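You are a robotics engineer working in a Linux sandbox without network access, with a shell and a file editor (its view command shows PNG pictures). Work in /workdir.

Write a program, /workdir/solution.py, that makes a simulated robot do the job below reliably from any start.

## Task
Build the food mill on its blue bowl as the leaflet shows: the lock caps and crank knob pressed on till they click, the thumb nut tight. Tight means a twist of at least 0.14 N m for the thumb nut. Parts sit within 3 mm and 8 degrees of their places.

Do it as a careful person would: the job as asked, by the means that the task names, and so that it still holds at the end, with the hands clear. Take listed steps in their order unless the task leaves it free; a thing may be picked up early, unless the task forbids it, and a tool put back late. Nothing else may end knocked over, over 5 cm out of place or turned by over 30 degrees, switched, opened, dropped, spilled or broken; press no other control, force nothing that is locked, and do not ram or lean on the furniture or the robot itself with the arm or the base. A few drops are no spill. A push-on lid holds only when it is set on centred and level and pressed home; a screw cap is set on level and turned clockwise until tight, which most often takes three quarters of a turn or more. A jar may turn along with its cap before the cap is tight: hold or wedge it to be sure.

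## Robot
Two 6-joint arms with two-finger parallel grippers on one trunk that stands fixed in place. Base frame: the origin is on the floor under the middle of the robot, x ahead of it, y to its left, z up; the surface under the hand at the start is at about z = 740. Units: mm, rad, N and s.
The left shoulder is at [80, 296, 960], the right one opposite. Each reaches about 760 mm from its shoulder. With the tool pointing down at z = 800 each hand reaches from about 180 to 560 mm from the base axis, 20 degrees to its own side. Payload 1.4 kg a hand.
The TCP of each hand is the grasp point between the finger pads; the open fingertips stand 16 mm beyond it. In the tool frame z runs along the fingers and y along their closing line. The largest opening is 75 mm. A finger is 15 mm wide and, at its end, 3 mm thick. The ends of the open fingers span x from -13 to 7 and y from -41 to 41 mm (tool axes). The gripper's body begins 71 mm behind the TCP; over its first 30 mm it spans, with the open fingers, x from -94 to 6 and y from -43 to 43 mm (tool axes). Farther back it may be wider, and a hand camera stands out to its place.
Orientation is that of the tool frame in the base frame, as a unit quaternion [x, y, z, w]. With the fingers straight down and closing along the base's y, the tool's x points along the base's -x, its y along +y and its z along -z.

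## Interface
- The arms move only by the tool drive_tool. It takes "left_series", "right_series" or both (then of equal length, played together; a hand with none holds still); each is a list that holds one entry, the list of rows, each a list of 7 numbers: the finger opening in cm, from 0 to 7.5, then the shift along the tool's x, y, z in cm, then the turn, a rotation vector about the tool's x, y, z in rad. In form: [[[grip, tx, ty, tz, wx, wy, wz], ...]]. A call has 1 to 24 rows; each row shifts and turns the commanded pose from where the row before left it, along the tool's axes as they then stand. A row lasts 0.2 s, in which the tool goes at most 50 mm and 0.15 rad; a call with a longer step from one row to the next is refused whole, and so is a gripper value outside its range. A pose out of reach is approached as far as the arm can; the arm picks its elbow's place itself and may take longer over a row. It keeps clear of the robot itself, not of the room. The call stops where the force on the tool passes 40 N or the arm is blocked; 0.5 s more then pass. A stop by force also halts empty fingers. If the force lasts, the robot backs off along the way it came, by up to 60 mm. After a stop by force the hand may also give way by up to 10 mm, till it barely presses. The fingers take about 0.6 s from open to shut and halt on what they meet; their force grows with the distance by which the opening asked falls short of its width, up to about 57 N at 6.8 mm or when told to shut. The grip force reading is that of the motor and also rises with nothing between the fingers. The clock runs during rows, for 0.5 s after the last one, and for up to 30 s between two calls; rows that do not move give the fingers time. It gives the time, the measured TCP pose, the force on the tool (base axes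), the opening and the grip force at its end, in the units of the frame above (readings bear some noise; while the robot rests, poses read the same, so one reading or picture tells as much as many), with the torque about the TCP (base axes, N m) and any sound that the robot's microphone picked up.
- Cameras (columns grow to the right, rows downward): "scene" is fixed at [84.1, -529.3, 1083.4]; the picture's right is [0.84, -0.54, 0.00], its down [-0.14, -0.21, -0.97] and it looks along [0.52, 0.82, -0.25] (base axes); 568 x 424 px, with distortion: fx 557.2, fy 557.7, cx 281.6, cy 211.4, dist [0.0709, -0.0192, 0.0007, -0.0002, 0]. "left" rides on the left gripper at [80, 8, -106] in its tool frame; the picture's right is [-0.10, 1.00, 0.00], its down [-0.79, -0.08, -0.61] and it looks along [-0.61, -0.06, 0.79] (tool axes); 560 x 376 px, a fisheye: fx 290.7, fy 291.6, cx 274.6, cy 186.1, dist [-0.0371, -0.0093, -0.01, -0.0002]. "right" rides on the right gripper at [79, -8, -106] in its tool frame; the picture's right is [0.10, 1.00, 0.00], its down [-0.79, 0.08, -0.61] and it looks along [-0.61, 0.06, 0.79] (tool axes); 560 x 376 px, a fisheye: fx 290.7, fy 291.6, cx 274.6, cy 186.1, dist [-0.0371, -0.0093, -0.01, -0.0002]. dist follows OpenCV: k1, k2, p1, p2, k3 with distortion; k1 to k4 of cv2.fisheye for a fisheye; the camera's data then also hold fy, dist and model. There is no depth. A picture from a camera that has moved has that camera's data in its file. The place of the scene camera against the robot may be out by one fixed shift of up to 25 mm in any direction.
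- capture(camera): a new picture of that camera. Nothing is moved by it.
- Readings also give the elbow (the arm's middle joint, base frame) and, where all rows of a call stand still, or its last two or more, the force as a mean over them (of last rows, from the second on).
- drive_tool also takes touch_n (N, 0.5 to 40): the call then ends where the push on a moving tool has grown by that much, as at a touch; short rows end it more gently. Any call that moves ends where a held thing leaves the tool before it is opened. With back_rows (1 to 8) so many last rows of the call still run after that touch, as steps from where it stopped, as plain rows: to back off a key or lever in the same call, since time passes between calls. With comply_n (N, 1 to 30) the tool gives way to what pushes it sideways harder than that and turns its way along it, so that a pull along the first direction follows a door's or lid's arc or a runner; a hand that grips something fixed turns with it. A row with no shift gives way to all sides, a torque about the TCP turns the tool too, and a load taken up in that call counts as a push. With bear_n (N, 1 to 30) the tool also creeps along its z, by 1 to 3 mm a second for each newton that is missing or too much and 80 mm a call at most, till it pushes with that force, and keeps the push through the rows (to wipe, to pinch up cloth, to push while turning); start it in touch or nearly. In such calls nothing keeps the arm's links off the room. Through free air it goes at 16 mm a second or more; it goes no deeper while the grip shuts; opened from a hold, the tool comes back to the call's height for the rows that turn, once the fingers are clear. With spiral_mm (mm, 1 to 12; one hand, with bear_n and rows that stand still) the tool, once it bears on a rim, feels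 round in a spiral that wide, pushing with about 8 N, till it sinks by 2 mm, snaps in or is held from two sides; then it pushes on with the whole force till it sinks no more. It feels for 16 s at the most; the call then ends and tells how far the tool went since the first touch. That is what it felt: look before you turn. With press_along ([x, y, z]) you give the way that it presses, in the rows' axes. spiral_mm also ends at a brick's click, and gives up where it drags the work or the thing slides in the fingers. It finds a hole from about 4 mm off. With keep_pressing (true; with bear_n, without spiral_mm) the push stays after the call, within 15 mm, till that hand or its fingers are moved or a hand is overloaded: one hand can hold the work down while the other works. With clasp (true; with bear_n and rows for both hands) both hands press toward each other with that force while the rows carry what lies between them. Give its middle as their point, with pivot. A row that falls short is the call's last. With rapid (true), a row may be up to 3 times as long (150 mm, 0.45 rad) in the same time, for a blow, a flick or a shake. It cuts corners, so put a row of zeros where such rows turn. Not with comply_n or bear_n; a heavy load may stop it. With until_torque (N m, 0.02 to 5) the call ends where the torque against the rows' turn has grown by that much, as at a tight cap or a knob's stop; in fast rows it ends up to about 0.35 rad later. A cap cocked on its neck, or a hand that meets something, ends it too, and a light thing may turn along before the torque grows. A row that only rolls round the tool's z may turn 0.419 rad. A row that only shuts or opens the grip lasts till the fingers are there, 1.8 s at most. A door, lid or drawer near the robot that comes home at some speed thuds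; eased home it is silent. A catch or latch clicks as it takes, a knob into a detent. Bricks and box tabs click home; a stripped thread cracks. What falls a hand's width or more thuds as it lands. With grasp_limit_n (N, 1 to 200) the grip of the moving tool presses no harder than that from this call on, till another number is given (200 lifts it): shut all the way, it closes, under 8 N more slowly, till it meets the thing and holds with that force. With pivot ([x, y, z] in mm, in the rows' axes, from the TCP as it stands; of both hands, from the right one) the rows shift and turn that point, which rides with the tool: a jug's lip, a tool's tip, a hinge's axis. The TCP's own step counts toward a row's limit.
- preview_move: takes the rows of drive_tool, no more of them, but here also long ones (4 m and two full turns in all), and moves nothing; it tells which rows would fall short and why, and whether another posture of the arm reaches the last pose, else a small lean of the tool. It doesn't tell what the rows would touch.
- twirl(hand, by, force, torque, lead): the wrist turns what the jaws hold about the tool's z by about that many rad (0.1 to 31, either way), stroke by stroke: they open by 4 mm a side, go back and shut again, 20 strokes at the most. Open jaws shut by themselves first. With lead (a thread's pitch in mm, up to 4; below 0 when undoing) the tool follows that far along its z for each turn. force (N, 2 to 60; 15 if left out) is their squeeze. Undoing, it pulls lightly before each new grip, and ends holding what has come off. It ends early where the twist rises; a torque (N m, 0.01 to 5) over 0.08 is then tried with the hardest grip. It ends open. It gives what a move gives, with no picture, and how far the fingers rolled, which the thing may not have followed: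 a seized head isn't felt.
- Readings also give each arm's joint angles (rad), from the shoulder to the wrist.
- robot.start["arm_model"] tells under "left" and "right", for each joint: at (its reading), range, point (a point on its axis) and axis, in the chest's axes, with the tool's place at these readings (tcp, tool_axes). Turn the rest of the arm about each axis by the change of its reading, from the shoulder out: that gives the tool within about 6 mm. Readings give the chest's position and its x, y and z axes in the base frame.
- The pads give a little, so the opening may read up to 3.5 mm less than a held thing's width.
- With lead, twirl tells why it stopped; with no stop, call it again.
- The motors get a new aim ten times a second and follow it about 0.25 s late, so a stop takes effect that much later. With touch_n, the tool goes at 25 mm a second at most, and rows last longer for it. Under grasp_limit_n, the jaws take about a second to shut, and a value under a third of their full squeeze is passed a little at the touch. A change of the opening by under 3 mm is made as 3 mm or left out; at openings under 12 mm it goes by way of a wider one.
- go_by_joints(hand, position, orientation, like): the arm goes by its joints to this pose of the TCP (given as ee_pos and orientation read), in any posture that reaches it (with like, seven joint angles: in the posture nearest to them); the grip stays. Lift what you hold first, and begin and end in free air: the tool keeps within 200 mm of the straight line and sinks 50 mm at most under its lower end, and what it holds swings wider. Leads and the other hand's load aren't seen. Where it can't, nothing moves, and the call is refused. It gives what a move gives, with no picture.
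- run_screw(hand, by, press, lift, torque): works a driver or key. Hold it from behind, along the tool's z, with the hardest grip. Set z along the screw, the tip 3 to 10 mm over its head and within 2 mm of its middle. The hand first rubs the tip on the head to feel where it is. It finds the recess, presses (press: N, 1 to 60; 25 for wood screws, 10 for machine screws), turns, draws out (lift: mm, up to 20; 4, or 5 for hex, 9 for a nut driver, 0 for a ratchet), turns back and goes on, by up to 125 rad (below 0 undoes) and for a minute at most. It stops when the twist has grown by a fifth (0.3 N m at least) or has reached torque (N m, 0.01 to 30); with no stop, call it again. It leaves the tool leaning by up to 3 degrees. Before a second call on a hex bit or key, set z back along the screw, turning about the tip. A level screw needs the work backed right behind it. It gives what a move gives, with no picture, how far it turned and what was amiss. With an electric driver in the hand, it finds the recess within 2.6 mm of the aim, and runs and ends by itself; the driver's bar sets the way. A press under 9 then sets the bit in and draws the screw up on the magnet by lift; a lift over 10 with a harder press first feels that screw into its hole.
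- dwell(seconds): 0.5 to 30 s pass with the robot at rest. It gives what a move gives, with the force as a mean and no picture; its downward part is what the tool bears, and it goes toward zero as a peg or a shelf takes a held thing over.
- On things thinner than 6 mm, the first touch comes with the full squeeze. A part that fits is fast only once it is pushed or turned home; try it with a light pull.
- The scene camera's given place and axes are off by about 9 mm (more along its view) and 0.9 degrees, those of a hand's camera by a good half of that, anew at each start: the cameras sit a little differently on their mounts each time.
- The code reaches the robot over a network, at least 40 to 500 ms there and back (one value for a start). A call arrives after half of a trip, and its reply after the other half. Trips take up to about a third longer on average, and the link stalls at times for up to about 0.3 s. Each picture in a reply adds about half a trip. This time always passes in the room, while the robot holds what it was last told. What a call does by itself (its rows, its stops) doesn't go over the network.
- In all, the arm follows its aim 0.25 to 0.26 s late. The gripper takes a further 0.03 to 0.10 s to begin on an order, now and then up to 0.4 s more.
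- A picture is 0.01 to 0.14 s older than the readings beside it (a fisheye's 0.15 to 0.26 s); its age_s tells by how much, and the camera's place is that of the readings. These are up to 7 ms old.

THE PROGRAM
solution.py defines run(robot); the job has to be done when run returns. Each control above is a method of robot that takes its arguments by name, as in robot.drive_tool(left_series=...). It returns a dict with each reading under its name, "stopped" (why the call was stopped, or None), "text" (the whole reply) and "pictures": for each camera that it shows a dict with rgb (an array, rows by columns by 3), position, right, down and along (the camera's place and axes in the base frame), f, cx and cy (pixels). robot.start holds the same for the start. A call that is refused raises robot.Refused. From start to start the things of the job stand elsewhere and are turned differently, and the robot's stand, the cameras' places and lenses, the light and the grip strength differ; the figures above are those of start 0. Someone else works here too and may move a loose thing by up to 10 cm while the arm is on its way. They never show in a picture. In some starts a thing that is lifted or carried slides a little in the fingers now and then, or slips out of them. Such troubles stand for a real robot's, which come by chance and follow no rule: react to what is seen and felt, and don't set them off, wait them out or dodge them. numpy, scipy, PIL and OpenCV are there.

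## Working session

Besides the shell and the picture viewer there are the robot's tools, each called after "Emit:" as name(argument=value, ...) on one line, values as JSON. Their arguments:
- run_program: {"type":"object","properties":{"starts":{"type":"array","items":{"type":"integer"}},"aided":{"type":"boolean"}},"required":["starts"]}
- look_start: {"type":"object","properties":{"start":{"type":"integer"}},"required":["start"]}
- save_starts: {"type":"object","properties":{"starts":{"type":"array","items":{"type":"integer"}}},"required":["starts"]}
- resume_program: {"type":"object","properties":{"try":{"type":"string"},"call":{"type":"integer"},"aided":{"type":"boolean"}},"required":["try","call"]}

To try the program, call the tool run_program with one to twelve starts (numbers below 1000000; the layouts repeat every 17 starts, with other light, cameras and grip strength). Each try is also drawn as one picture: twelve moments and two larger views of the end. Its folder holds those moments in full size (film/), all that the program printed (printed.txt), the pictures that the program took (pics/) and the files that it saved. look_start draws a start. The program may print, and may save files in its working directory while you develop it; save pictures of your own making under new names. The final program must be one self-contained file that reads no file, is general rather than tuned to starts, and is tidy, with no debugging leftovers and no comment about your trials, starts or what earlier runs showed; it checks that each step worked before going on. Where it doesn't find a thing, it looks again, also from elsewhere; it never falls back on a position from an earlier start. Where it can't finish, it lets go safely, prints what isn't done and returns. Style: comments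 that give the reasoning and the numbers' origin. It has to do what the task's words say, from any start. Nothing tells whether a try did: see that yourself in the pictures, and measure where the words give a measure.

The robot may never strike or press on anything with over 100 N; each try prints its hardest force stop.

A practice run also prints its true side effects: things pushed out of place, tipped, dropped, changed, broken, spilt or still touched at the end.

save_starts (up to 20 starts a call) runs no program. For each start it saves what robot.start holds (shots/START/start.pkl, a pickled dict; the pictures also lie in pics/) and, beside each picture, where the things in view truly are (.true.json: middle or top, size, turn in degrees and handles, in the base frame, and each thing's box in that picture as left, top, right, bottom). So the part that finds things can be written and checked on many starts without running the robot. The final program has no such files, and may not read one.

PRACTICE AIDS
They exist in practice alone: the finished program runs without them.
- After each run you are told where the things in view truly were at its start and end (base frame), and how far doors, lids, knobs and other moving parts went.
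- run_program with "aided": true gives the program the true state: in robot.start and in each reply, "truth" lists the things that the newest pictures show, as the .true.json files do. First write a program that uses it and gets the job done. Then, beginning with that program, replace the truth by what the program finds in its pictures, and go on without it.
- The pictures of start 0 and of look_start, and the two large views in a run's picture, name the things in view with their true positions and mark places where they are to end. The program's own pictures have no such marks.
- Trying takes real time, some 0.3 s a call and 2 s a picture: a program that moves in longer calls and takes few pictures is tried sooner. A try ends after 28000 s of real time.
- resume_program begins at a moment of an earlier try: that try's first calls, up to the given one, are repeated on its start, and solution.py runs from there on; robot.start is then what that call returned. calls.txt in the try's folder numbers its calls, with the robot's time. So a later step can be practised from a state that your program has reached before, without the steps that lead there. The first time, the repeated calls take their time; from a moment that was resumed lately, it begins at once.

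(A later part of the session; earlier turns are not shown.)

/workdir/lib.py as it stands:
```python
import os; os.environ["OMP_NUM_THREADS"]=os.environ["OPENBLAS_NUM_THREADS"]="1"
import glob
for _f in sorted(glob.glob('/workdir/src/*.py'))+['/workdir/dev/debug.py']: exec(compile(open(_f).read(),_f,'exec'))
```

View /workdir/v/a.png

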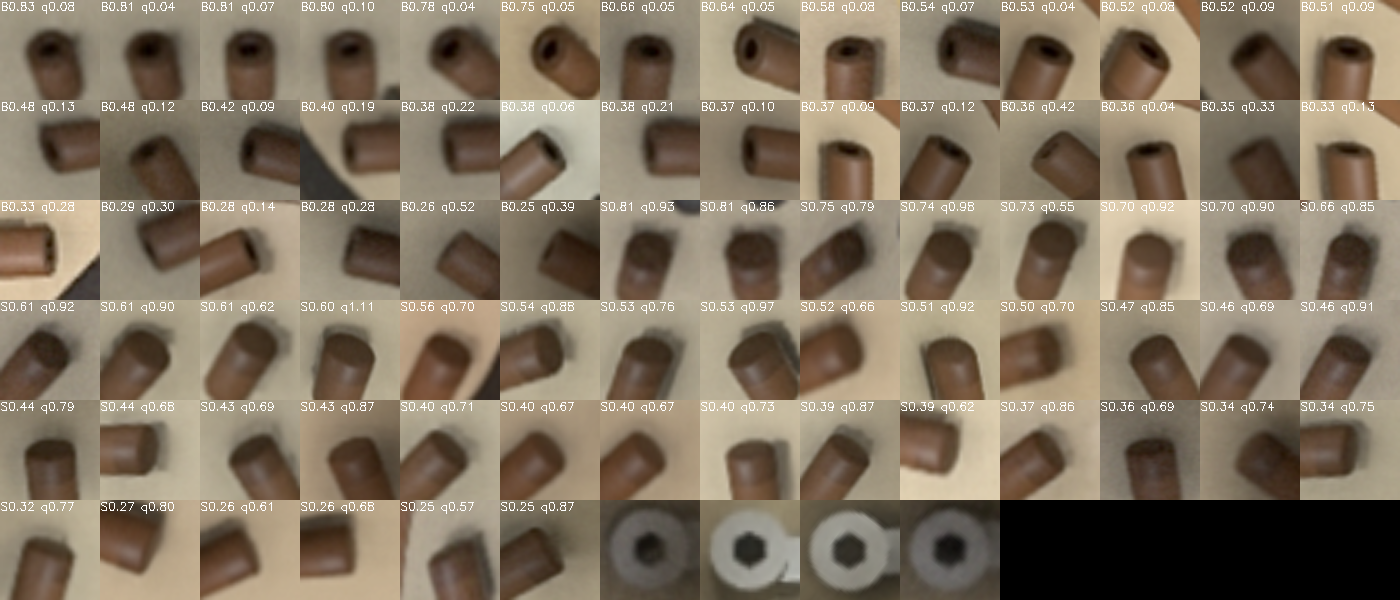

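```bash
cd /workdir && for r in 011 012 013 014 022; do echo "== $r"; grep -E "lower|press|plan|in hand|opening|ferry|spiral" runs/${r}_start0/printed.txt | cut -c1-170 | sed 's/  */ /g' | head -62; done; cat dev/x2.py | head -30
```

```text
== 011
hopper plan 4.3 pitch 30.048631911459502
 opening 3.2 width 3.5
 in hand 0.7906833291053772 0.7621483375959079 [-2.19 0.9 0.17 0.44 -0.32 1.89]
 lower 6 miss [0.3 0.13 5.33] F [-2.76 -0.73 -1.01] lag [ 2.49 -2.68 0.86] None None
 lower 2 miss [-0.16 0.97 0.83] F [ 1.59 0.46 -0.82] lag [ 2.44 -2.12 2.32] None None
 lower -1 miss [-0.09 1.83 0.32] F [-1.32 -0.02 -1.24] lag [ 2.1 -0.65 1.25] None None
 lower -4 miss [ 0.08 1.38 -1.97] F [-1.57 -0.01 -0.34] lag [ 2.07 0.65 -0.73] None None
disc ferry right 2.7 pitch 29.99999999999999 [340. 20. 740.]
 opening 10.6 width 11
 in hand 0.854705274105072 0.7853107344632768 [ 0.74 -0.97 0.44 -0.42 -0.42 0.03]
disc plan 1.6 pitch 21.999999999999996
 opening 10.8 width 11
 in hand 0.683683454990387 0.7457627118644068 [ 0.68 0.36 0.62 1.18 -1.68 -0.03]
 lower 10 miss [-0.35 -1.1 12.68] F [-0.17 0. 0.21] lag [ 0.38 2.19 -1.34] None None
 lower 5 miss [-0.1 -0.34 5. ] F [-0.78 0.31 0.27] lag [ 0.6 2.32 -1.34] None None
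 lower 1 miss [-0.18 0.71 1.11] F [-0.05 -0.43 0.18] lag [ 0.13 1.76 -1.45] None None
 lower -2 miss [1.42 0.31 0.42] F [-1.29 0.02 3.32] lag [-0.95 2.71 -3.87] None None
 lower -5 miss [-0.51 0.75 -1.99] F [-1.42 -0.23 13.57] lag [-1.18 1.87 -6.88] None None
== 012
rotor plan 1.1 pitch 21.999999999999996
 opening 10.1 width 11
 in hand 0.7466828227043152 0.6115107913669064 [ 1.64 0.23 0.51 0.08 -1.33 0.01]
 lower 26 at [ 0.48 -1.19 25.94] F [ 3.48 -0.27 -1.21] lag [1. 0.73 3. ] 
 lower 23 at [ 0.09 -0.1 24.15] F [ 2.17 -0.36 -1.02] lag [1.01 0.87 1.85] 
 lower 20 at [ 0.83 0.44 21.44] F [ 1.87 -0.07 -0.69] lag [0.22 1.01 0.39] 
 lower 13.443688568986545 at [ 0.29 0.37 15.25] F [ 0.08 0.07 -0.17] lag [ 0. 0.75 -1.44] 
 lower 10.721844284493272 at [1.19 0.35 9.36] F [-1.95 0.21 -0.98] lag [-1.04 1.2 -0.08] 
 lower 3 at [-0.74 -0.18 4.87] F [-0.13 0.16 -0.3 ] lag [-0.57 0.95 -1.97] 
 lower 0 at [-0.7 0.24 -0.11] F [-0.28 -0.22 -0.57] lag [-0.24 0.51 -1.85] 
 lower -3 at [-0.63 0.16 -1.61] F [-3.17 0.21 3.74] lag [ 0.1 0.17 -3.24] 
spring plan 4.2 pitch 21.999999999999996
 opening 14.7 width 15
 in hand 0.7948132753372192 0.6170212765957447 [ 1.05 0.07 0.46 -0.22 -1.46 -0.01]
 lower 64 at [-1.62 0.2 63.94] F [-1.98 0.08 0.24] lag [ 0.13 -0.06 1.49] 
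 lower 61 at [-1.72 0.06 61.84] F [-0.86 0.21 0.54] lag [ 1.73 -0.61 0.68] 
 lower 58 at [-0.18 0.9 56.32] F [ 1.14 -0.4 0.85] lag [ 1.71 -1.46 2.38] 
 lower 48.321584583934055 at [ 0.23 0.26 50.12] F [-0.26 -0.03 0.96] lag [ 1.67 -1.61 0.57] 
 lower 28.160792291967027 at [ 0.22 0.03 39.54] F [-5.12 0.54 23.7 ] lag [ 1.78 -1.54 -10.85] 
 lower 3 at [ 3.14 0.68 38.73] F [-4.9 0.9 14. ] lag [-0. 0. 0.] ['stops so far: 1, the hardest at 46 N', 'stopped in row 8 (left hand): the force on the tool passed
 lower 0 at [ 4.41 0.94 38.23] F [-5. 0.5 14.6] lag [-0. 0. 0.] ['stops so far: 2, the hardest at 47 N', 'stopped in row 9 (left hand): the force on the tool passed
 lower -3 at [ 4.78 1.24 38.12] F [-4.1 0.4 14.1] lag [-0. 0. 0.] ['stops so far: 3, the hardest at 47 N', 'stopped in row 8 (left hand): the force on the tool passe
collar plan 4.2 pitch 21.999999999999996
 opening 20.2 width 22
 in hand 0.7359133958816528 0.6831683168316832 [ 0.17 -0.21 0.18 -0.09 0.55 -0.07]
 lower 44 at [ 0.65 0.82 44.53] F [-2.92 0.07 -0.18] lag [ 2.21 -1.21 3.06] ['stops so far: 3, the hardest at 47 N']
 lower 41 at [-0.86 -0.52 40.74] F [ 1.12 -0.13 0.87] lag [ 3.12 -1.29 3.32] ['stops so far: 3, the hardest at 47 N']
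 lower 38 at [-0.26 -0.27 36.53] F [-0.58 0.06 0.37] lag [ 3.42 -1.27 4.8 ] ['stops so far: 3, the hardest at 47 N']
 lower 28.525521904744323 at [ 0.94 0.48 31.31] F [ 0.3 -0.18 0.94] lag [ 2.52 -1.15 1.98] ['stops so far: 3, the hardest at 47 N']
 lower 18.26276095237216 at [ 0.79 -0.63 18.31] F [-0.3 0.01 1.06] lag [ 2.3 -0.21 1.88] ['stops so far: 3, the hardest at 47 N']
 lower 3 at [-0.72 -0.12 3.22] F [-0.31 -0.61 1.42] lag [ 2.99 -0.56 1.64] ['stops so far: 3, the hardest at 47 N']
 lower 0 at [-0.12 -0.34 -0.99] F [-1.78 -0.06 1.66] lag [ 3.23 -0.41 2.61] ['stops so far: 3, the hardest at 47 N']
 lower -3 at [-0.12 -0.1 -1.49] F [ 0.5 -0.09 5.89] lag [ 3.37 -0.46 1.09] ['stops so far: 3, the hardest at 47 N']
bridge plan 7.1 pitch 21.999999999999996
 opening 20.0 width 22
 in hand 0.7803261280059814 0.777027027027027 [-0.73 -0.07 -0.11 -0.1 -0.03 0.12]
 lower 22 at [-1.68 0.14 20.95] F [ 4.14 -0.25 -0.41] lag [-0.56 0.65 2.29] ['stops so far: 3, the hardest at 47 N']
 lower 19 at [-0.7 0.59 20.85] F [-2.56 0.11 -0.95] lag [0.11 0.14 0.42] ['stops so far: 3, the hardest at 47 N']
 lower 16 at [-1.27 0.02 15.97] F [0.75 0.2 0.32] lag [1.28 0.33 0.46] ['stops so far: 3, the hardest at 47 N']
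 lower 7.969707283139883 at [-0.47 0.2 8.98] F [-0.4 0.46 0.68] lag [ 1.75 0.22 -0.53] ['stops so far: 3, the hardest at 47 N']
 lower 7.984853641569941 at [-0.16 0.92 8.56] F [0.16 0.43 0.87] lag [ 2.01 -0.68 -1.11] ['stops so far: 3, the hardest at 47 N']
 lower 3 at [-0.21 0.02 2.56] F [-0.03 0.08 1.11] lag [ 2.16 -0.69 -0.69] ['stops so far: 3, the hardest at 47 N']
 lower 0 at [-0.18 0.36 1.17] F [-0.2 0.21 0.87] lag [ 2.32 -1. -1.86] ['stops so far: 3, the hardest at 47 N']
 lower -3 at [-0.08 0.14 -1.33] F [-0.12 0.27 9.19] lag [ 2.35 -1.1 -3.52] ['stops so far: 3, the hardest at 47 N']
== 013
cap plan 4.9 pitch 21.999999999999996
 opening 15.9 width 16.5
 in hand 0.833764910697937 0.5223880597014925 [-0.55 -0.23 0.12 0.57 -0.76 -0.02]
 lower 12 at [ 0.12 0.11 13.29] F [ 0.21 -0.07 1.18] lag [ 0.29 0.86 -1.89] 
 lower 9 at [-1.03 -0.69 9.43] F [-0.27 0.2 1.33] lag [-0.93 0.9 -2.32] 
 lower 6 at [-1.08 -0.44 5.94] F [-0.41 0.45 0.35] lag [-2.07 1.23 -2.24] 
 press 8 at [-1.25 -0.81 -0.65] F [-1.18 0.82 8.76] 398.1 ['heard: snap'] ['heard']
 press 15 at [-1.33 -0.99 -1.23] F [-3.4 0.8 15.4] 400.0 []
 press 25 at [-1.04 -0.59 -4.71] F [-6.52 1.07 23.2 ] 401.9 []
cap plan 5.5 pitch 21.999999999999996
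 opening 15.6 width 16.5
 in hand 0.846058189868927 0.5441176470588235 [-0.12 -0.98 0.47 0.37 -0.27 -0.05]
 lower 12 at [ 0.92 -1.83 16.2 ] F [-2.57 0.28 -0.73] lag [ 0.69 -2.25 -1.8 ] 
 lower 9 at [-0.99 1.58 9.9 ] F [-3.59 0.52 -0.38] lag [ 2.28 -1.5 -2.72] 
 lower 6 at [-0.51 0.81 5.49] F [-4.35 0.18 -0.59] lag [ 2.99 -1.14 -2.26] 
 press 8 at [ 0.28 -6.48 -2.38] F [-0.14 0.4 5.24] 451.1 []
 press 15 at [ 0.28 -15.93 -6.86] F [ 1.14 0.58 11.34] 453.1 ['heard: snap'] ['heard']
 press 25 at [ 1.26 -40.44 -20.19] F [ 3.62 0.46 12.8 ] 455.0 []
crank plan 7.5 pitch 21.999999999999996
 opening 19.3 width 22.5
 in hand 0.8399389386177063 0.8571428571428571 [ 0.43 0.01 0.12 -0.52 -0.3 -4.8 ]
 lower 20 at [ 0.79 0.92 20.3 ] F [ 2.18 -0.35 -0.63] lag [ 1.28 -0.86 1.16] 
 lower 16 at [ 0.9 0.63 19.4 ] F [-0.37 -0.07 0.44] lag [ 2.15 -0.8 -2.23] 
 lower 12 at [ 0.28 0.25 11.38] F [ 0.57 -0.15 0.33] lag [ 2.36 -0.82 -1.6 ] 
 lower 9 at [0.47 0.65 9.18] F [ 0.35 -0.28 0.2 ] lag [ 3.03 -0.66 -1.81] 
 lower 6 at [-0.84 0.27 5.48] F [-4.25 0.11 -1.04] lag [ 2.41 0.02 -1.32] 
 lower 3 at [0.03 0.4 3.57] F [-1.53 -0.06 -0.12] lag [ 2.51 0.3 -1.9 ] 
 lower 0 at [ 0. -0.26 1.18] F [-0.38 -0.08 5.67] lag [ 2.28 0.09 -3.06] 
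 lower -2 at [-0.18 0.3 0.49] F [-0.43 0.44 10.95] lag [ 2.36 0.48 -5.53] 
== 014
nut plan 4.9 pitch 38.000000000000014
 opening 25.3 width 26.5
 in hand 0.865777313709259 0.7241379310344828 [-0.13 -0.03 0.05 -0.78 1.55 -0.03]
 lower 10 at [-0.2 0.18 11.82] F [-0.02 0.1 0.93] lag [ 1.16 -1.67 -3.06] 
 lower 8 at [-1.59 -0.06 8.52] F [-0.63 0.2 1.07] lag [-0.2 -1.15 -3.59] 
 lower 6 at [-1.06 -1.3 7.53] F [-3.29 0.06 1.18] lag [-1.64 -1.92 -5.1 ] 
 lower 4 at [-1.73 -1.03 7.73] F [-1.92 -0.07 7.78] lag [-0. 0. 0.] ["stopped in row 3 (left hand): the force on the tool changed by as much as was asked; the comman
 lower 2 at [-1.5 -1.57 7.53] F [-2.07 0.65 7.1 ] lag [-0. -0. 0.] ["stopped in row 4 (left hand): the force on the tool changed by as much as was asked; the comman
 lower 0 at [-1.62 -1.18 7.44] F [-1.2 0. 3. ] lag [-0. 0. 0.] ["stopped in row 3 (left hand): the force on the tool changed by as much as was asked; the commanded
 lower -2 at [-1.77 -0.67 7.45] F [-3.3 1.1 0. ] lag [-0. 0. 0.] ["stopped in row 3 (left hand): the force on the tool changed by as much as was asked; the commande
== 022
knob plan 4.7 pitch 60.00000000000001
 opening 20.9 width 22.0
 in hand 1.0 0.6825396825396826 [ 0.18 -0.19 -0.89 -0.04 -0.1 0.01]
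 lower 17 at [-0.16 1.35 16.77] F [-0.31 0.03 1.12] lag [ 1.04 -2.36 -0.36] 
 lower 13 at [-0.03 -0.2 13.48] F [-0.53 -0.06 1.23] lag [ 1.06 -2.17 -0.84] 
 lower 9 at [-0.02 0.12 8.59] F [-0.52 -0.09 1.01] lag [ 0.95 -2.25 -0.43] 
 lower 6 at [0.03 0.19 6.01] F [ 0.23 -0.34 1.37] lag [ 0.84 -2.43 -0.44] 
 lower 3 at [-0.09 0.87 2.91] F [ 0.13 -0.07 1.35] lag [ 0.61 -3.3 -0.35] 
 lower 0 at [ 0.7 -1.31 0.43] F [-0.44 0.32 1.61] lag [ 0.36 -1.85 -0.77] 
press 0 [0.04 1.43 1.23] [ 0.09 -0.72 -0.5 ] 
press 6 [-1.96 -0.17 -1.69] [0.75 0.16 2.78] 
press 12 [-3.86 0.82 -3.92] [-1.27 0.3 7. ] 
press 18 [-5.75 1.08 -5.81] [-0.84 -0.24 10.74] 
press 24 [-6.24 0.91 -8.23] [-1.86 -0.59 12.98] ['heard: snap']
def lower(P,hand,goal,heights,name):
    cell=P.cell; part=hand.load
    for h in heights:
        T=P.tool_for(hand,raised(goal(),h))
        r=hand.drive(hand.keeping_lag(hand.straight(T,4)),2)
        print('  lower',h,'miss',apply(inv(goal()),part.pose[:3,3]),'F',hand.force,'lag',hand.chain.pose(hand.aim)[:3,3]-hand.state.read[:3,3],r['stopped'],r.get('sound'))
def run(robot):
    cell=begin(robot); P=Porter(cell); L,R=cell.hands
    try:
        print(os.path.exists('/workdir/lib.py'),os.getcwd())
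        aided_survey(cell); checkpoint(cell,'survey')
        bowl,hop,disc=[cell.part(n) for n in('bowl','hopper','disc')]
        hd=L.heading_to(bowl.pose[:3,3])
        goals=[frame(rot_z(hd+a*DEG),bowl.pose[:3,3]+48*UP) for a in (0,15,-15)]
        goal=P.fetch(hop,goals,45); tell(cell,'hopper')
        rel=inv(bowl.pose)@goal; G=lambda: bowl.pose@rel
        cell.travel(L,P.tool_for(L,raised(G(),40))); cell.look(L,[bowl,hop]); tell(cell,'hopper','bowl')
        cell.go_see(R,G()[:3,3]+35*UP,260,55*DEG,75); cell.look(R,[bowl,hop]); tell(cell,'hopper','bowl')
        L.line(P.tool_for(L,raised(G(),10))); cell.look(L,[bowl,hop]); L.settle(P.tool_for(L,raised(G(),10)),L.load.local[:3,3]); cell.look(R,[bowl,hop]); tell(cell,'hopper','bowl')
        lower(P,L,G,(6,2,-1,-4),'hopper')
        P.release(L,bowl,16); cell.belief.loosen(hop,spreads(1.5,1.5)); cell.look(L,[bowl,hop]); cell.look(R,[bowl,hop]); tell(cell,'hopper','bowl')
        P.park(R); checkpoint(cell,'hopper')
        goal=P.fetch(disc,[hop.pose@shift(z=3)],90); tell(cell,'disc')
        rel=inv(hop.pose)@goal; G=lambda: hop.pose@rel
        cell.travel(L,P.tool_for(L,raised(G(),85))); cell.look(L,[hop,disc]); tell(cell,'hopper','disc')
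        L.line(P.tool_for(L,raised(G(),20))); cell.look(L,[hop,disc]); L.settle(P.tool_for(L,raised(G(),16)),L.load.local[:3,3])
        lower(P,L,G,(10,5,1,-2,-5),'disc')
        P.release(L,hop,10,70); cell.belief.loosen(disc,spreads(1.5,1.5)); cell.look(L,[hop,disc]); tell(cell,'hopper','disc','bowl')
        checkpoint(cell,'disc')
    finally: cell.robot.save()
```

```bash
cd /workdir; ls src dev; wc src/*; cat mk.sh; cat src/a_math.py src/b_solids.py src/c_parts.py
```

```text
dev:
base.py
base2.py
cal0.py
debug.py
e1.py
e2.py
e3.py
e4.py
e5.py
geo.py
kin.py
shapes_p.py
x1.py
x10.py
x11.py
x12.py
x13.py
x2.py
x3.py
x4.py
x5.py
x6.py
x7.py
x8.py
x9.py

src:
a_math.py
b_solids.py
c_parts.py
d_sight.py
e_kin.py
f_belief.py
g_hand.py
h_cell.py
i_find.py
j_carry.py
  126   409  2950 src/a_math.py
  171  1128  7863 src/b_solids.py
  122   859  5903 src/c_parts.py
  183  1298 10003 src/d_sight.py
   86   581  4328 src/e_kin.py
  157   778  6473 src/f_belief.py
  164   957  7886 src/g_hand.py
  164  1069  8487 src/h_cell.py
  225  1456 12397 src/i_find.py
  218  1372 10941 src/j_carry.py
 1616  9907 77231 total
#!/bin/bash
# development build: library + debug helpers + an experiment
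cat /workdir/src/*.py /workdir/dev/debug.py /workdir/dev/$1.py > /workdir/solution.py && python -c "import ast;ast.parse(open('/workdir/solution.py').read())"
import itertools
import math

import cv2
import numpy as np
from scipy import ndimage
from scipy.spatial import ConvexHull

# ----------------------------------------------------------------------------------------------
# Frames. Lengths are mm and angles rad; a pose is a 4x4 matrix; a twist is (shift, turn).
# ----------------------------------------------------------------------------------------------

DEG = math.pi / 180
TABLE = 740.0                       # given height of the table; it also fixes the estimate's z
UP = np.array([0.0, 0.0, 1.0])
EYE3 = np.eye(3)
FREE = math.inf


def rot(turn):
    return cv2.Rodrigues(np.asarray(turn, float).reshape(3, 1))[0]


def turn_of(R):
    """Rotation vector of a rotation matrix."""
    w = np.array([R[2, 1] - R[1, 2], R[0, 2] - R[2, 0], R[1, 0] - R[0, 1]]) / 2
    sine, cosine = math.sqrt(w @ w), (R[0, 0] + R[1, 1] + R[2, 2] - 1) / 2
    if cosine < -0.9:
        return cv2.Rodrigues(np.ascontiguousarray(R))[0].ravel()
    return w * (math.atan2(sine, cosine) / sine) if sine > 1e-12 else w


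def rot_x(a):
    return rot((a, 0, 0))


def rot_y(a):
    return rot((0, a, 0))


def rot_z(a):
    return rot((0, 0, a))


def quaternion_matrix(q):
    v, w = np.asarray(q[:3], float), q[3]
    return rot(unit(v) * 2 * math.atan2(norm(v), w))


def norm(v):
    return np.linalg.norm(v, axis=-1)


def unit(v):
    v = np.asarray(v, float)
    return v / np.maximum(norm(v), 1e-12)[..., None]


def cross(a, b):
    return np.array([a[1] * b[2] - a[2] * b[1], a[2] * b[0] - a[0] * b[2], a[0] * b[1] - a[1] * b[0]])


def skew(v):
    return np.array([[0, -v[2], v[1]], [v[2], 0, -v[0]], [-v[1], v[0], 0]])


def wrap(a, period=2 * math.pi):
    return (a + period / 2) % period - period / 2


def frame(R=EYE3, p=(0, 0, 0)):
    T = np.eye(4)
    T[:3, :3], T[:3, 3] = R, p
    return T


def shift(x=0.0, y=0.0, z=0.0):
    return frame(EYE3, (x, y, z))


def turning(point, a):
    """A turn about the vertical through a point."""
    return frame(rot_z(a), point - rot_z(a) @ point)


def inv(T):
    return frame(T[:3, :3].T, -T[:3, :3].T @ T[:3, 3])


def apply(T, X):
    return np.asarray(X, float) @ T[:3, :3].T + T[:3, 3]


def pose_of(twist):
    return frame(rot(twist[3:]), twist[:3])


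def twist_of(T):
    return np.concatenate([T[:3, 3], turn_of(T[:3, :3])])


def adjoint(T):
    """Carries a twist given in frame T into T's parent frame."""
    A = np.zeros((6, 6))
    A[:3, :3] = A[3:, 3:] = T[:3, :3]
    A[:3, 3:] = skew(T[:3, 3]) @ T[:3, :3]
    return A


def yaw_of(T):
    return math.atan2(T[1, 0], T[0, 0])


def tilt_of(T):
    return math.acos(min(1.0, max(-1.0, T[2, 2])))


def angle_between(a, b):
    return math.acos(min(1.0, max(-1.0, float(unit(a) @ unit(b)))))


def spreads(mm, degrees):
    """Standard deviations of a twist from one value or three for each of its halves."""
    return np.concatenate([np.ones(3) * mm, np.ones(3) * degrees * DEG])


# ----------------------------------------------------------------------------------------------
# Solids. Each can list the edges that an eye may see, tell which rays it blocks, and give the
# distance of points from it. So one model serves both for seeing and for keeping clear.
# ----------------------------------------------------------------------------------------------

def sample_line(a, b, gap):
    """Evenly spaced points on a segment, with their tangents."""
    a, b = np.asarray(a, float), np.asarray(b, float)
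    n = max(1, int(round(norm(b - a) / gap)))
    return a + ((np.arange(n) + 0.5) / n)[:, None] * (b - a), np.tile(unit(b - a), (n, 1))


def sample_circle(x, y, z, r, gap):
    n = int(np.clip(2 * math.pi * r / gap, 12, 96))
    a = (np.arange(n) + 0.5) * 2 * math.pi / n
    return (np.column_stack([x + r * np.cos(a), y + r * np.sin(a), np.full(n, z)]),
            np.column_stack([-np.sin(a), np.cos(a), np.zeros(n)]))


class Lathe:
    """A closed (radius, height) profile turned about a vertical axis."""

    def __init__(self, profile, at=(0, 0), soft=()):
        self.corners = np.array(profile, float)
        self.at = np.array([at[0], at[1], 0.0])
        self.soft = soft            # corners that show no edge
        a, b = self.corners, np.roll(self.corners, -1, 0)
        off_axis = a[:, 0] + b[:, 0] > 0
        self.a, self.b = a[off_axis], b[off_axis]

    def hull_points(self):
        return np.vstack([sample_circle(*self.at[:2], z, r, 1e3)[0] for r, z in self.corners])

    def edges(self, eye, gap):
        found = [sample_circle(*self.at[:2], z, r, gap) for i, (r, z) in enumerate(self.corners)
                 if r > 0 and i not in self.soft]
        e = eye - self.at
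        bearing, away = math.atan2(e[1], e[0]), max(math.hypot(e[0], e[1]), 1e-6)
        for (r0, z0), (r1, z1) in zip(self.a, self.b):
            if z1 - z0 < 1.5:
                continue
            # An outer wall's outline runs where the line of sight grazes its cone.
            cosine = (r0 + (e[2] - z0) * (r1 - r0) / (z1 - z0)) / away
            if abs(cosine) < 1:
                for a in (bearing + math.acos(cosine), bearing - math.acos(cosine)):
                    ray = np.array([math.cos(a), math.sin(a), 0])
                    found.append(sample_line(self.at + r0 * ray + z0 * UP, self.at + r1 * ray + z1 * UP, gap))
        return found

    def blocks(self, origin, direction, length):
        ox, oy, oz = (origin - self.at).T[:, :, None]
        dx, dy, dz = direction.T[:, :, None]
        (r0, z0), (r1, z1) = self.a.T, self.b.T
        flat, far = z0 == z1, length[:, None]
        near = 0.4                  # so that a point isn't hidden by its own surface
        with np.errstate(all='ignore'):
            t = (z0[flat] - oz) / dz
            r = np.hypot(ox + t * dx, oy + t * dy)
            hit = ((t > near) & (t < far) & ((r - r0[flat]) * (r - r1[flat]) < 0)).any(1)
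            r0, z0, r1, z1 = r0[~flat], z0[~flat], r1[~flat], z1[~flat]
            slope = (r1 - r0) / (z1 - z0)
            m, n = r0 + slope * (oz - z0), slope * dz
            a, b, c = dx * dx + dy * dy - n * n, ox * dx + oy * dy - m * n, ox * ox + oy * oy - m * m
            # A ray that only grazes (chord under 0.8 mm) belongs to the outline.
            root = np.sqrt(np.where(b * b - a * c > (near * a) ** 2, b * b - a * c, np.nan))
            for t in ((root - b) / a, (-root - b) / a):
                z = oz + t * dz
                hit |= ((t > near) & (t < far) & ((z - z0) * (z - z1) < 0)).any(1)
        return hit

    def distance(self, X):
        X = X - self.at
        p = np.column_stack([np.hypot(X[:, 0], X[:, 1]), X[:, 2]])[:, None]
        side, to = self.b - self.a, p - self.a
        t = np.clip((to * side).sum(2) / (side * side).sum(1), 0, 1)
        d = norm(to - t[..., None] * side).min(1)
        with np.errstate(all='ignore'):
            level = to[..., 1] / side[:, 1]
            crossings = (((self.a[:, 1] > p[..., 1]) != (self.b[:, 1] > p[..., 1]))
                         & (level * side[:, 0] > to[..., 0])).sum(1)
        return np.where(crossings % 2 == 1, -d, d)


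class Hull:
    """The convex hull of some points; its visible edges are given as segments and circles."""

    def __init__(self, points, lines=(), circles=(), grow=0.0):
        self.points, self.lines, self.circles = np.array(points, float), lines, circles
        planes = ConvexHull(self.points).equations
        planes = planes[np.unique(planes.round(5), axis=0, return_index=True)[1]]
        self.normals, self.offsets = planes[:, :3], grow - planes[:, 3]

    def hull_points(self):
        return self.points

    def edges(self, eye, gap):
        return ([sample_line(a, b, gap) for a, b in self.lines]
                + [sample_circle(*circle, gap) for circle in self.circles])

    def blocks(self, origin, direction, length):
        rate = direction @ self.normals.T
        rate[np.abs(rate) < 1e-9] = 1e-9
        t = (self.offsets + 1e-6 - origin @ self.normals.T) / rate
        enters = np.maximum(np.where(rate < 0, t, -np.inf).max(1), 0)
        return np.minimum(np.where(rate > 0, t, np.inf).min(1), length) > enters + 0.4

    def distance(self, X):
        """Exact in front of a face, too small (so on the safe side) off a corner."""
        return (X @ self.normals.T - self.offsets).max(1)


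def prism(outline, z0, z1, holes=(), seams=()):
    """A convex outline drawn up from z0 to z1. Seams are sides that merge into another solid."""
    lines = []
    for i, a in enumerate(outline):
        b = outline[(i + 1) % len(outline)]
        if i not in seams:
            lines += [((*a, z0), (*b, z0)), ((*a, z1), (*b, z1))]
            if (i - 1) % len(outline) not in seams:
                lines.append(((*a, z0), (*a, z1)))
    return Hull([(*a, z) for a in outline for z in (z0, z1)], lines, [(x, 0, z1, r) for x, r in holes])


def bar(x0, x1, half, z0, z1, holes=(), seams=()):
    """A box along x; its sides 1 and 3 are the ends at x1 and x0."""
    return prism([(x0, -half), (x1, -half), (x1, half), (x0, half)], z0, z1, holes, seams)


def rod(r, z0, z1, at=(0, 0), soft=()):
    return Lathe([(0, z0), (r, z0), (r, z1), (0, z1)], at, soft)


def tube(bore, r, z0, z1):
    return Lathe([(bore, z0), (r, z0), (r, z1), (bore, z1)])


class Shape:
    """A union of solids."""

    def __init__(self, *solids):
        self.solids = solids
        self.points = np.vstack([s.hull_points() for s in solids])
        low, high = self.points.min(0), self.points.max(0)
        self.middle, self.height = (low + high) / 2, high[2]
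        self.radius = norm(self.points - self.middle).max()
        self.spread = norm(self.points[:, :2] - self.middle[:2]).max()

    def edges(self, eye, gap):
        found = [e for s in self.solids for e in s.edges(eye, gap)]
        return np.vstack([e[0] for e in found]), np.vstack([e[1] for e in found])

    def hides(self, X, eye):
        """Which of the points X the shape hides from the eye (all in the shape's frame)."""
        length = norm(eye - X)
        direction = (eye - X) / length[:, None]
        along = np.clip(((self.middle - X) * direction).sum(1), 0, length)
        near = np.flatnonzero(norm(X + along[:, None] * direction - self.middle) < self.radius + 2)
        hidden = np.zeros(len(X), bool)
        for solid in self.solids:
            if len(near):
                hit = solid.blocks(X[near], direction[near], length[near])
                hidden[near[hit]] = True
                near = near[~hit]
        return hidden

    def clearance(self, X, enough):
        """Least distance of the points X from the shape, up to 'enough'."""
        X = X[norm(X - self.middle) < self.radius + enough]
        return min([enough] + [s.distance(X).min() for s in self.solids]) if len(X) else enough


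# ----------------------------------------------------------------------------------------------
# Models of the parts and of the gripper, measured from close pictures. A part's origin is the
# middle of its foot as it stands in the finished mill, with z up along its bore.
# ----------------------------------------------------------------------------------------------

POST_X, PIN_X = 73.3, 48.0          # the hopper's posts and the crank's pin, from the mill's axis


def ear(side):
    """One of the hopper's two ears, with its post."""
    outline = [(side * 62, -13), (side * 85, -13), (side * 85, 13), (side * 62, 13)]
    return prism(outline, 65, 70, seams=(3,)), rod(3.7, 70, 92, (side * POST_X, 0), soft=(1,))


def blade(start, pieces=5):
    """One of the rotor's two blades, as flat pieces: it curls up by 16 mm over 143 degrees."""
    def corner(i, r, under=0):
        a = start + (143 * i / pieces - 2) * DEG
        return r * math.cos(a), r * math.sin(a), 0.2 + 16.2 * (i / pieces) ** 2.3 - under

    return [Hull([corner(k, r, under) for k in (i, i + 1) for r in (9, 36.5) for under in (0, 0.2)],
                 [(corner(i, 36.5), corner(i + 1, 36.5))]
                 + [(corner(k, 11), corner(k, 36.5)) for k in (i, i + 1) if k in (0, pieces)])
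            for i in range(pieces)]


SHAPES = {
    'bowl': Shape(Lathe([(0, 0), (49.3, 0), (62.7, 33), (62.7, 62), (57.3, 62), (57.3, 33.6), (45, 8), (0, 8)])),
    'hopper': Shape(Lathe([(33, 0), (41, 0), (41, 14), (64, 14), (64, 17), (42.8, 17), (62.5, 69), (59, 69),
                           (39, 13.3), (39, 3), (33, 3)], soft=(5,)), *ear(1), *ear(-1)),
    'disc': Shape(Lathe([(0, 0), (38, 0), (38, 2), (5.7, 2), (5.7, 28.5), (0, 28.5)], soft=(3,))),
    'rotor': Shape(Lathe([(0, 0), (10.3, 0), (10.3, 34), (5.4, 34), (5.4, 77), (4.5, 77), (4.5, 87), (3, 87),
                          (3, 99), (0, 99)], soft=(1, 3, 5, 7)), *blade(0), *blade(math.pi)),
    'spring': Shape(tube(6, 7.7, 0, 20)),
    'collar': Shape(tube(6, 11, 0, 10)),
    'bridge': Shape(bar(-84, 84, 11, 0, 10, holes=[(0, 5.9), (POST_X, 4.1), (-POST_X, 4.1)])),
    'cap': Shape(rod(8.3, 0, 16.5)),
    'crank': Shape(tube(4.5, 11.2, 0, 10), bar(9, PIN_X - 5, 6.6, 0, 6, seams=(1, 3)),
                   rod(8.5, 0, 6, (PIN_X, 0)), rod(3.8, 6, 25.5, (PIN_X, 0), soft=(1,))),
    'nut': Shape(Lathe([(0, 0), (7.4, 0), (7.4, 12.8), (13.3, 12.8), (13.3, 21.5), (0, 21.5)])),
    'knob': Shape(Lathe([(4.3, 0), (11, 0), (11, 31.5), (0, 31.5), (0, 21), (4.3, 21)], soft=(5,))),
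}
# The turn about its axis after which a part looks the same again; the others are round.
PERIOD = {'hopper': math.pi, 'rotor': math.pi, 'bridge': math.pi, 'crank': 2 * math.pi}


def lies(pose):
    return abs(pose[2, 2]) < 0.7


def standing(name):
    """Pose of an upright part with its middle over the origin."""
    return shift(*-SHAPES[name].middle[:2])


def lying(name):
    """Pose of a round part on its side, foot toward -x, with its middle over the origin."""
    return frame(rot_y(math.pi / 2), (-SHAPES[name].height / 2, 0, SHAPES[name].spread))


# A finger in the tool's frame, from its inner face outward. Sections: (z, back x, thickness).
FINGER_FRONT = 6.5
FINGER_SECTIONS = [(16, -5.7, 2.65), (-10.3, -30, 7.1), (-40, -62, 19.3), (-56, -94, 26)]


def finger_shape(side):
    corners = [[(x, side * y, z) for x in (FINGER_FRONT, back) for y in (0, thick)]
               for z, back, thick in FINGER_SECTIONS]
    # Grown by 1 mm, so that no edge is looked for right beside the finger's own.
    return Shape(*(Hull(a + b, grow=1.0) for a, b in zip(corners, corners[1:])))


def finger_cloud(side):
    """Points along a finger's four long edges, 3 mm apart near its tip."""
    z = -np.concatenate([np.arange(-16, 10, 3), np.arange(10, 57, 5.75)])
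    depth, back, thick = np.array(FINGER_SECTIONS).T
    back, thick = np.interp(-z, -depth, back), np.interp(-z, -depth, thick)
    return np.vstack([np.column_stack([back + (FINGER_FRONT - back) * k, side * y, z])
                      for k in (0, 0.5, 1) for y in (0 * z, thick)])


FINGERS = {side: finger_shape(side) for side in (1, -1)}
FINGER_CLOUDS = {side: finger_cloud(side) for side in (1, -1)}
PALM = Shape(Hull(list(itertools.product((-94, 7), (-50, 50), (-56, -100))), grow=1.0))
PALM_CLOUD = np.array([(x, y, -58) for x in np.linspace(-94, 7, 9) for y in np.linspace(-45, 45, 9)])
# Balls (centres, radius) about the camera with its rod, and about the motor and the wrist.
HAND_BALLS = [(np.array([(80, -10, -106), (80, 10, -106), (90, 0, -120), (45, 0, -115)]), 24.0),
              (np.array([(-43, 0, -105), (-43, 0, -140), (-43, 0, -175)]), 45.0)]


def gripper_shapes(T, opening):
    return [(FINGERS[s], T @ shift(y=s * opening / 2)) for s in (1, -1)] + [(PALM, T)]


def gripper_cloud(opening):
    return np.vstack([FINGER_CLOUDS[s] + (0, s * opening / 2, 0) for s in (1, -1)] + [PALM_CLOUD])


class FingerOutline:
    """The open fingers' outline as their own camera sees it: the outer edge, the tip, and the
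    inner face's back edge."""

    middle, radius = np.array([0.0, 0.0, -10.0]), 45.0

    def __init__(self, opening):
        self.half = opening / 2

    def edges(self, eye, gap):
        outer = [(FINGER_FRONT, 2.95, 14), (FINGER_FRONT, 7.1, -10.3), (FINGER_FRONT, 22.2, -47)]
        inner = [(-8.6, 0, 13), (-13.4, 0, 8), (-19.7, 0, 0), (-25.8, 0, -10), (-32.2, 0, -20)]
        tip = [(FINGER_FRONT, 0.8, 16), (FINGER_FRONT, 2.0, 16)]
        found = []
        for line, step in ((outer, 2.0), (inner, 2.0), (tip, 0.4)):
            for side in (1, -1):
                X = (np.array(line) + (0, self.half, 0)) * (1, side, 1)
                found += [sample_line(a, b, step) for a, b in zip(X, X[1:])]
        return np.vstack([e[0] for e in found]), np.vstack([e[1] for e in found])

    def hides(self, X, eye):
        return np.zeros(len(X), bool)
```

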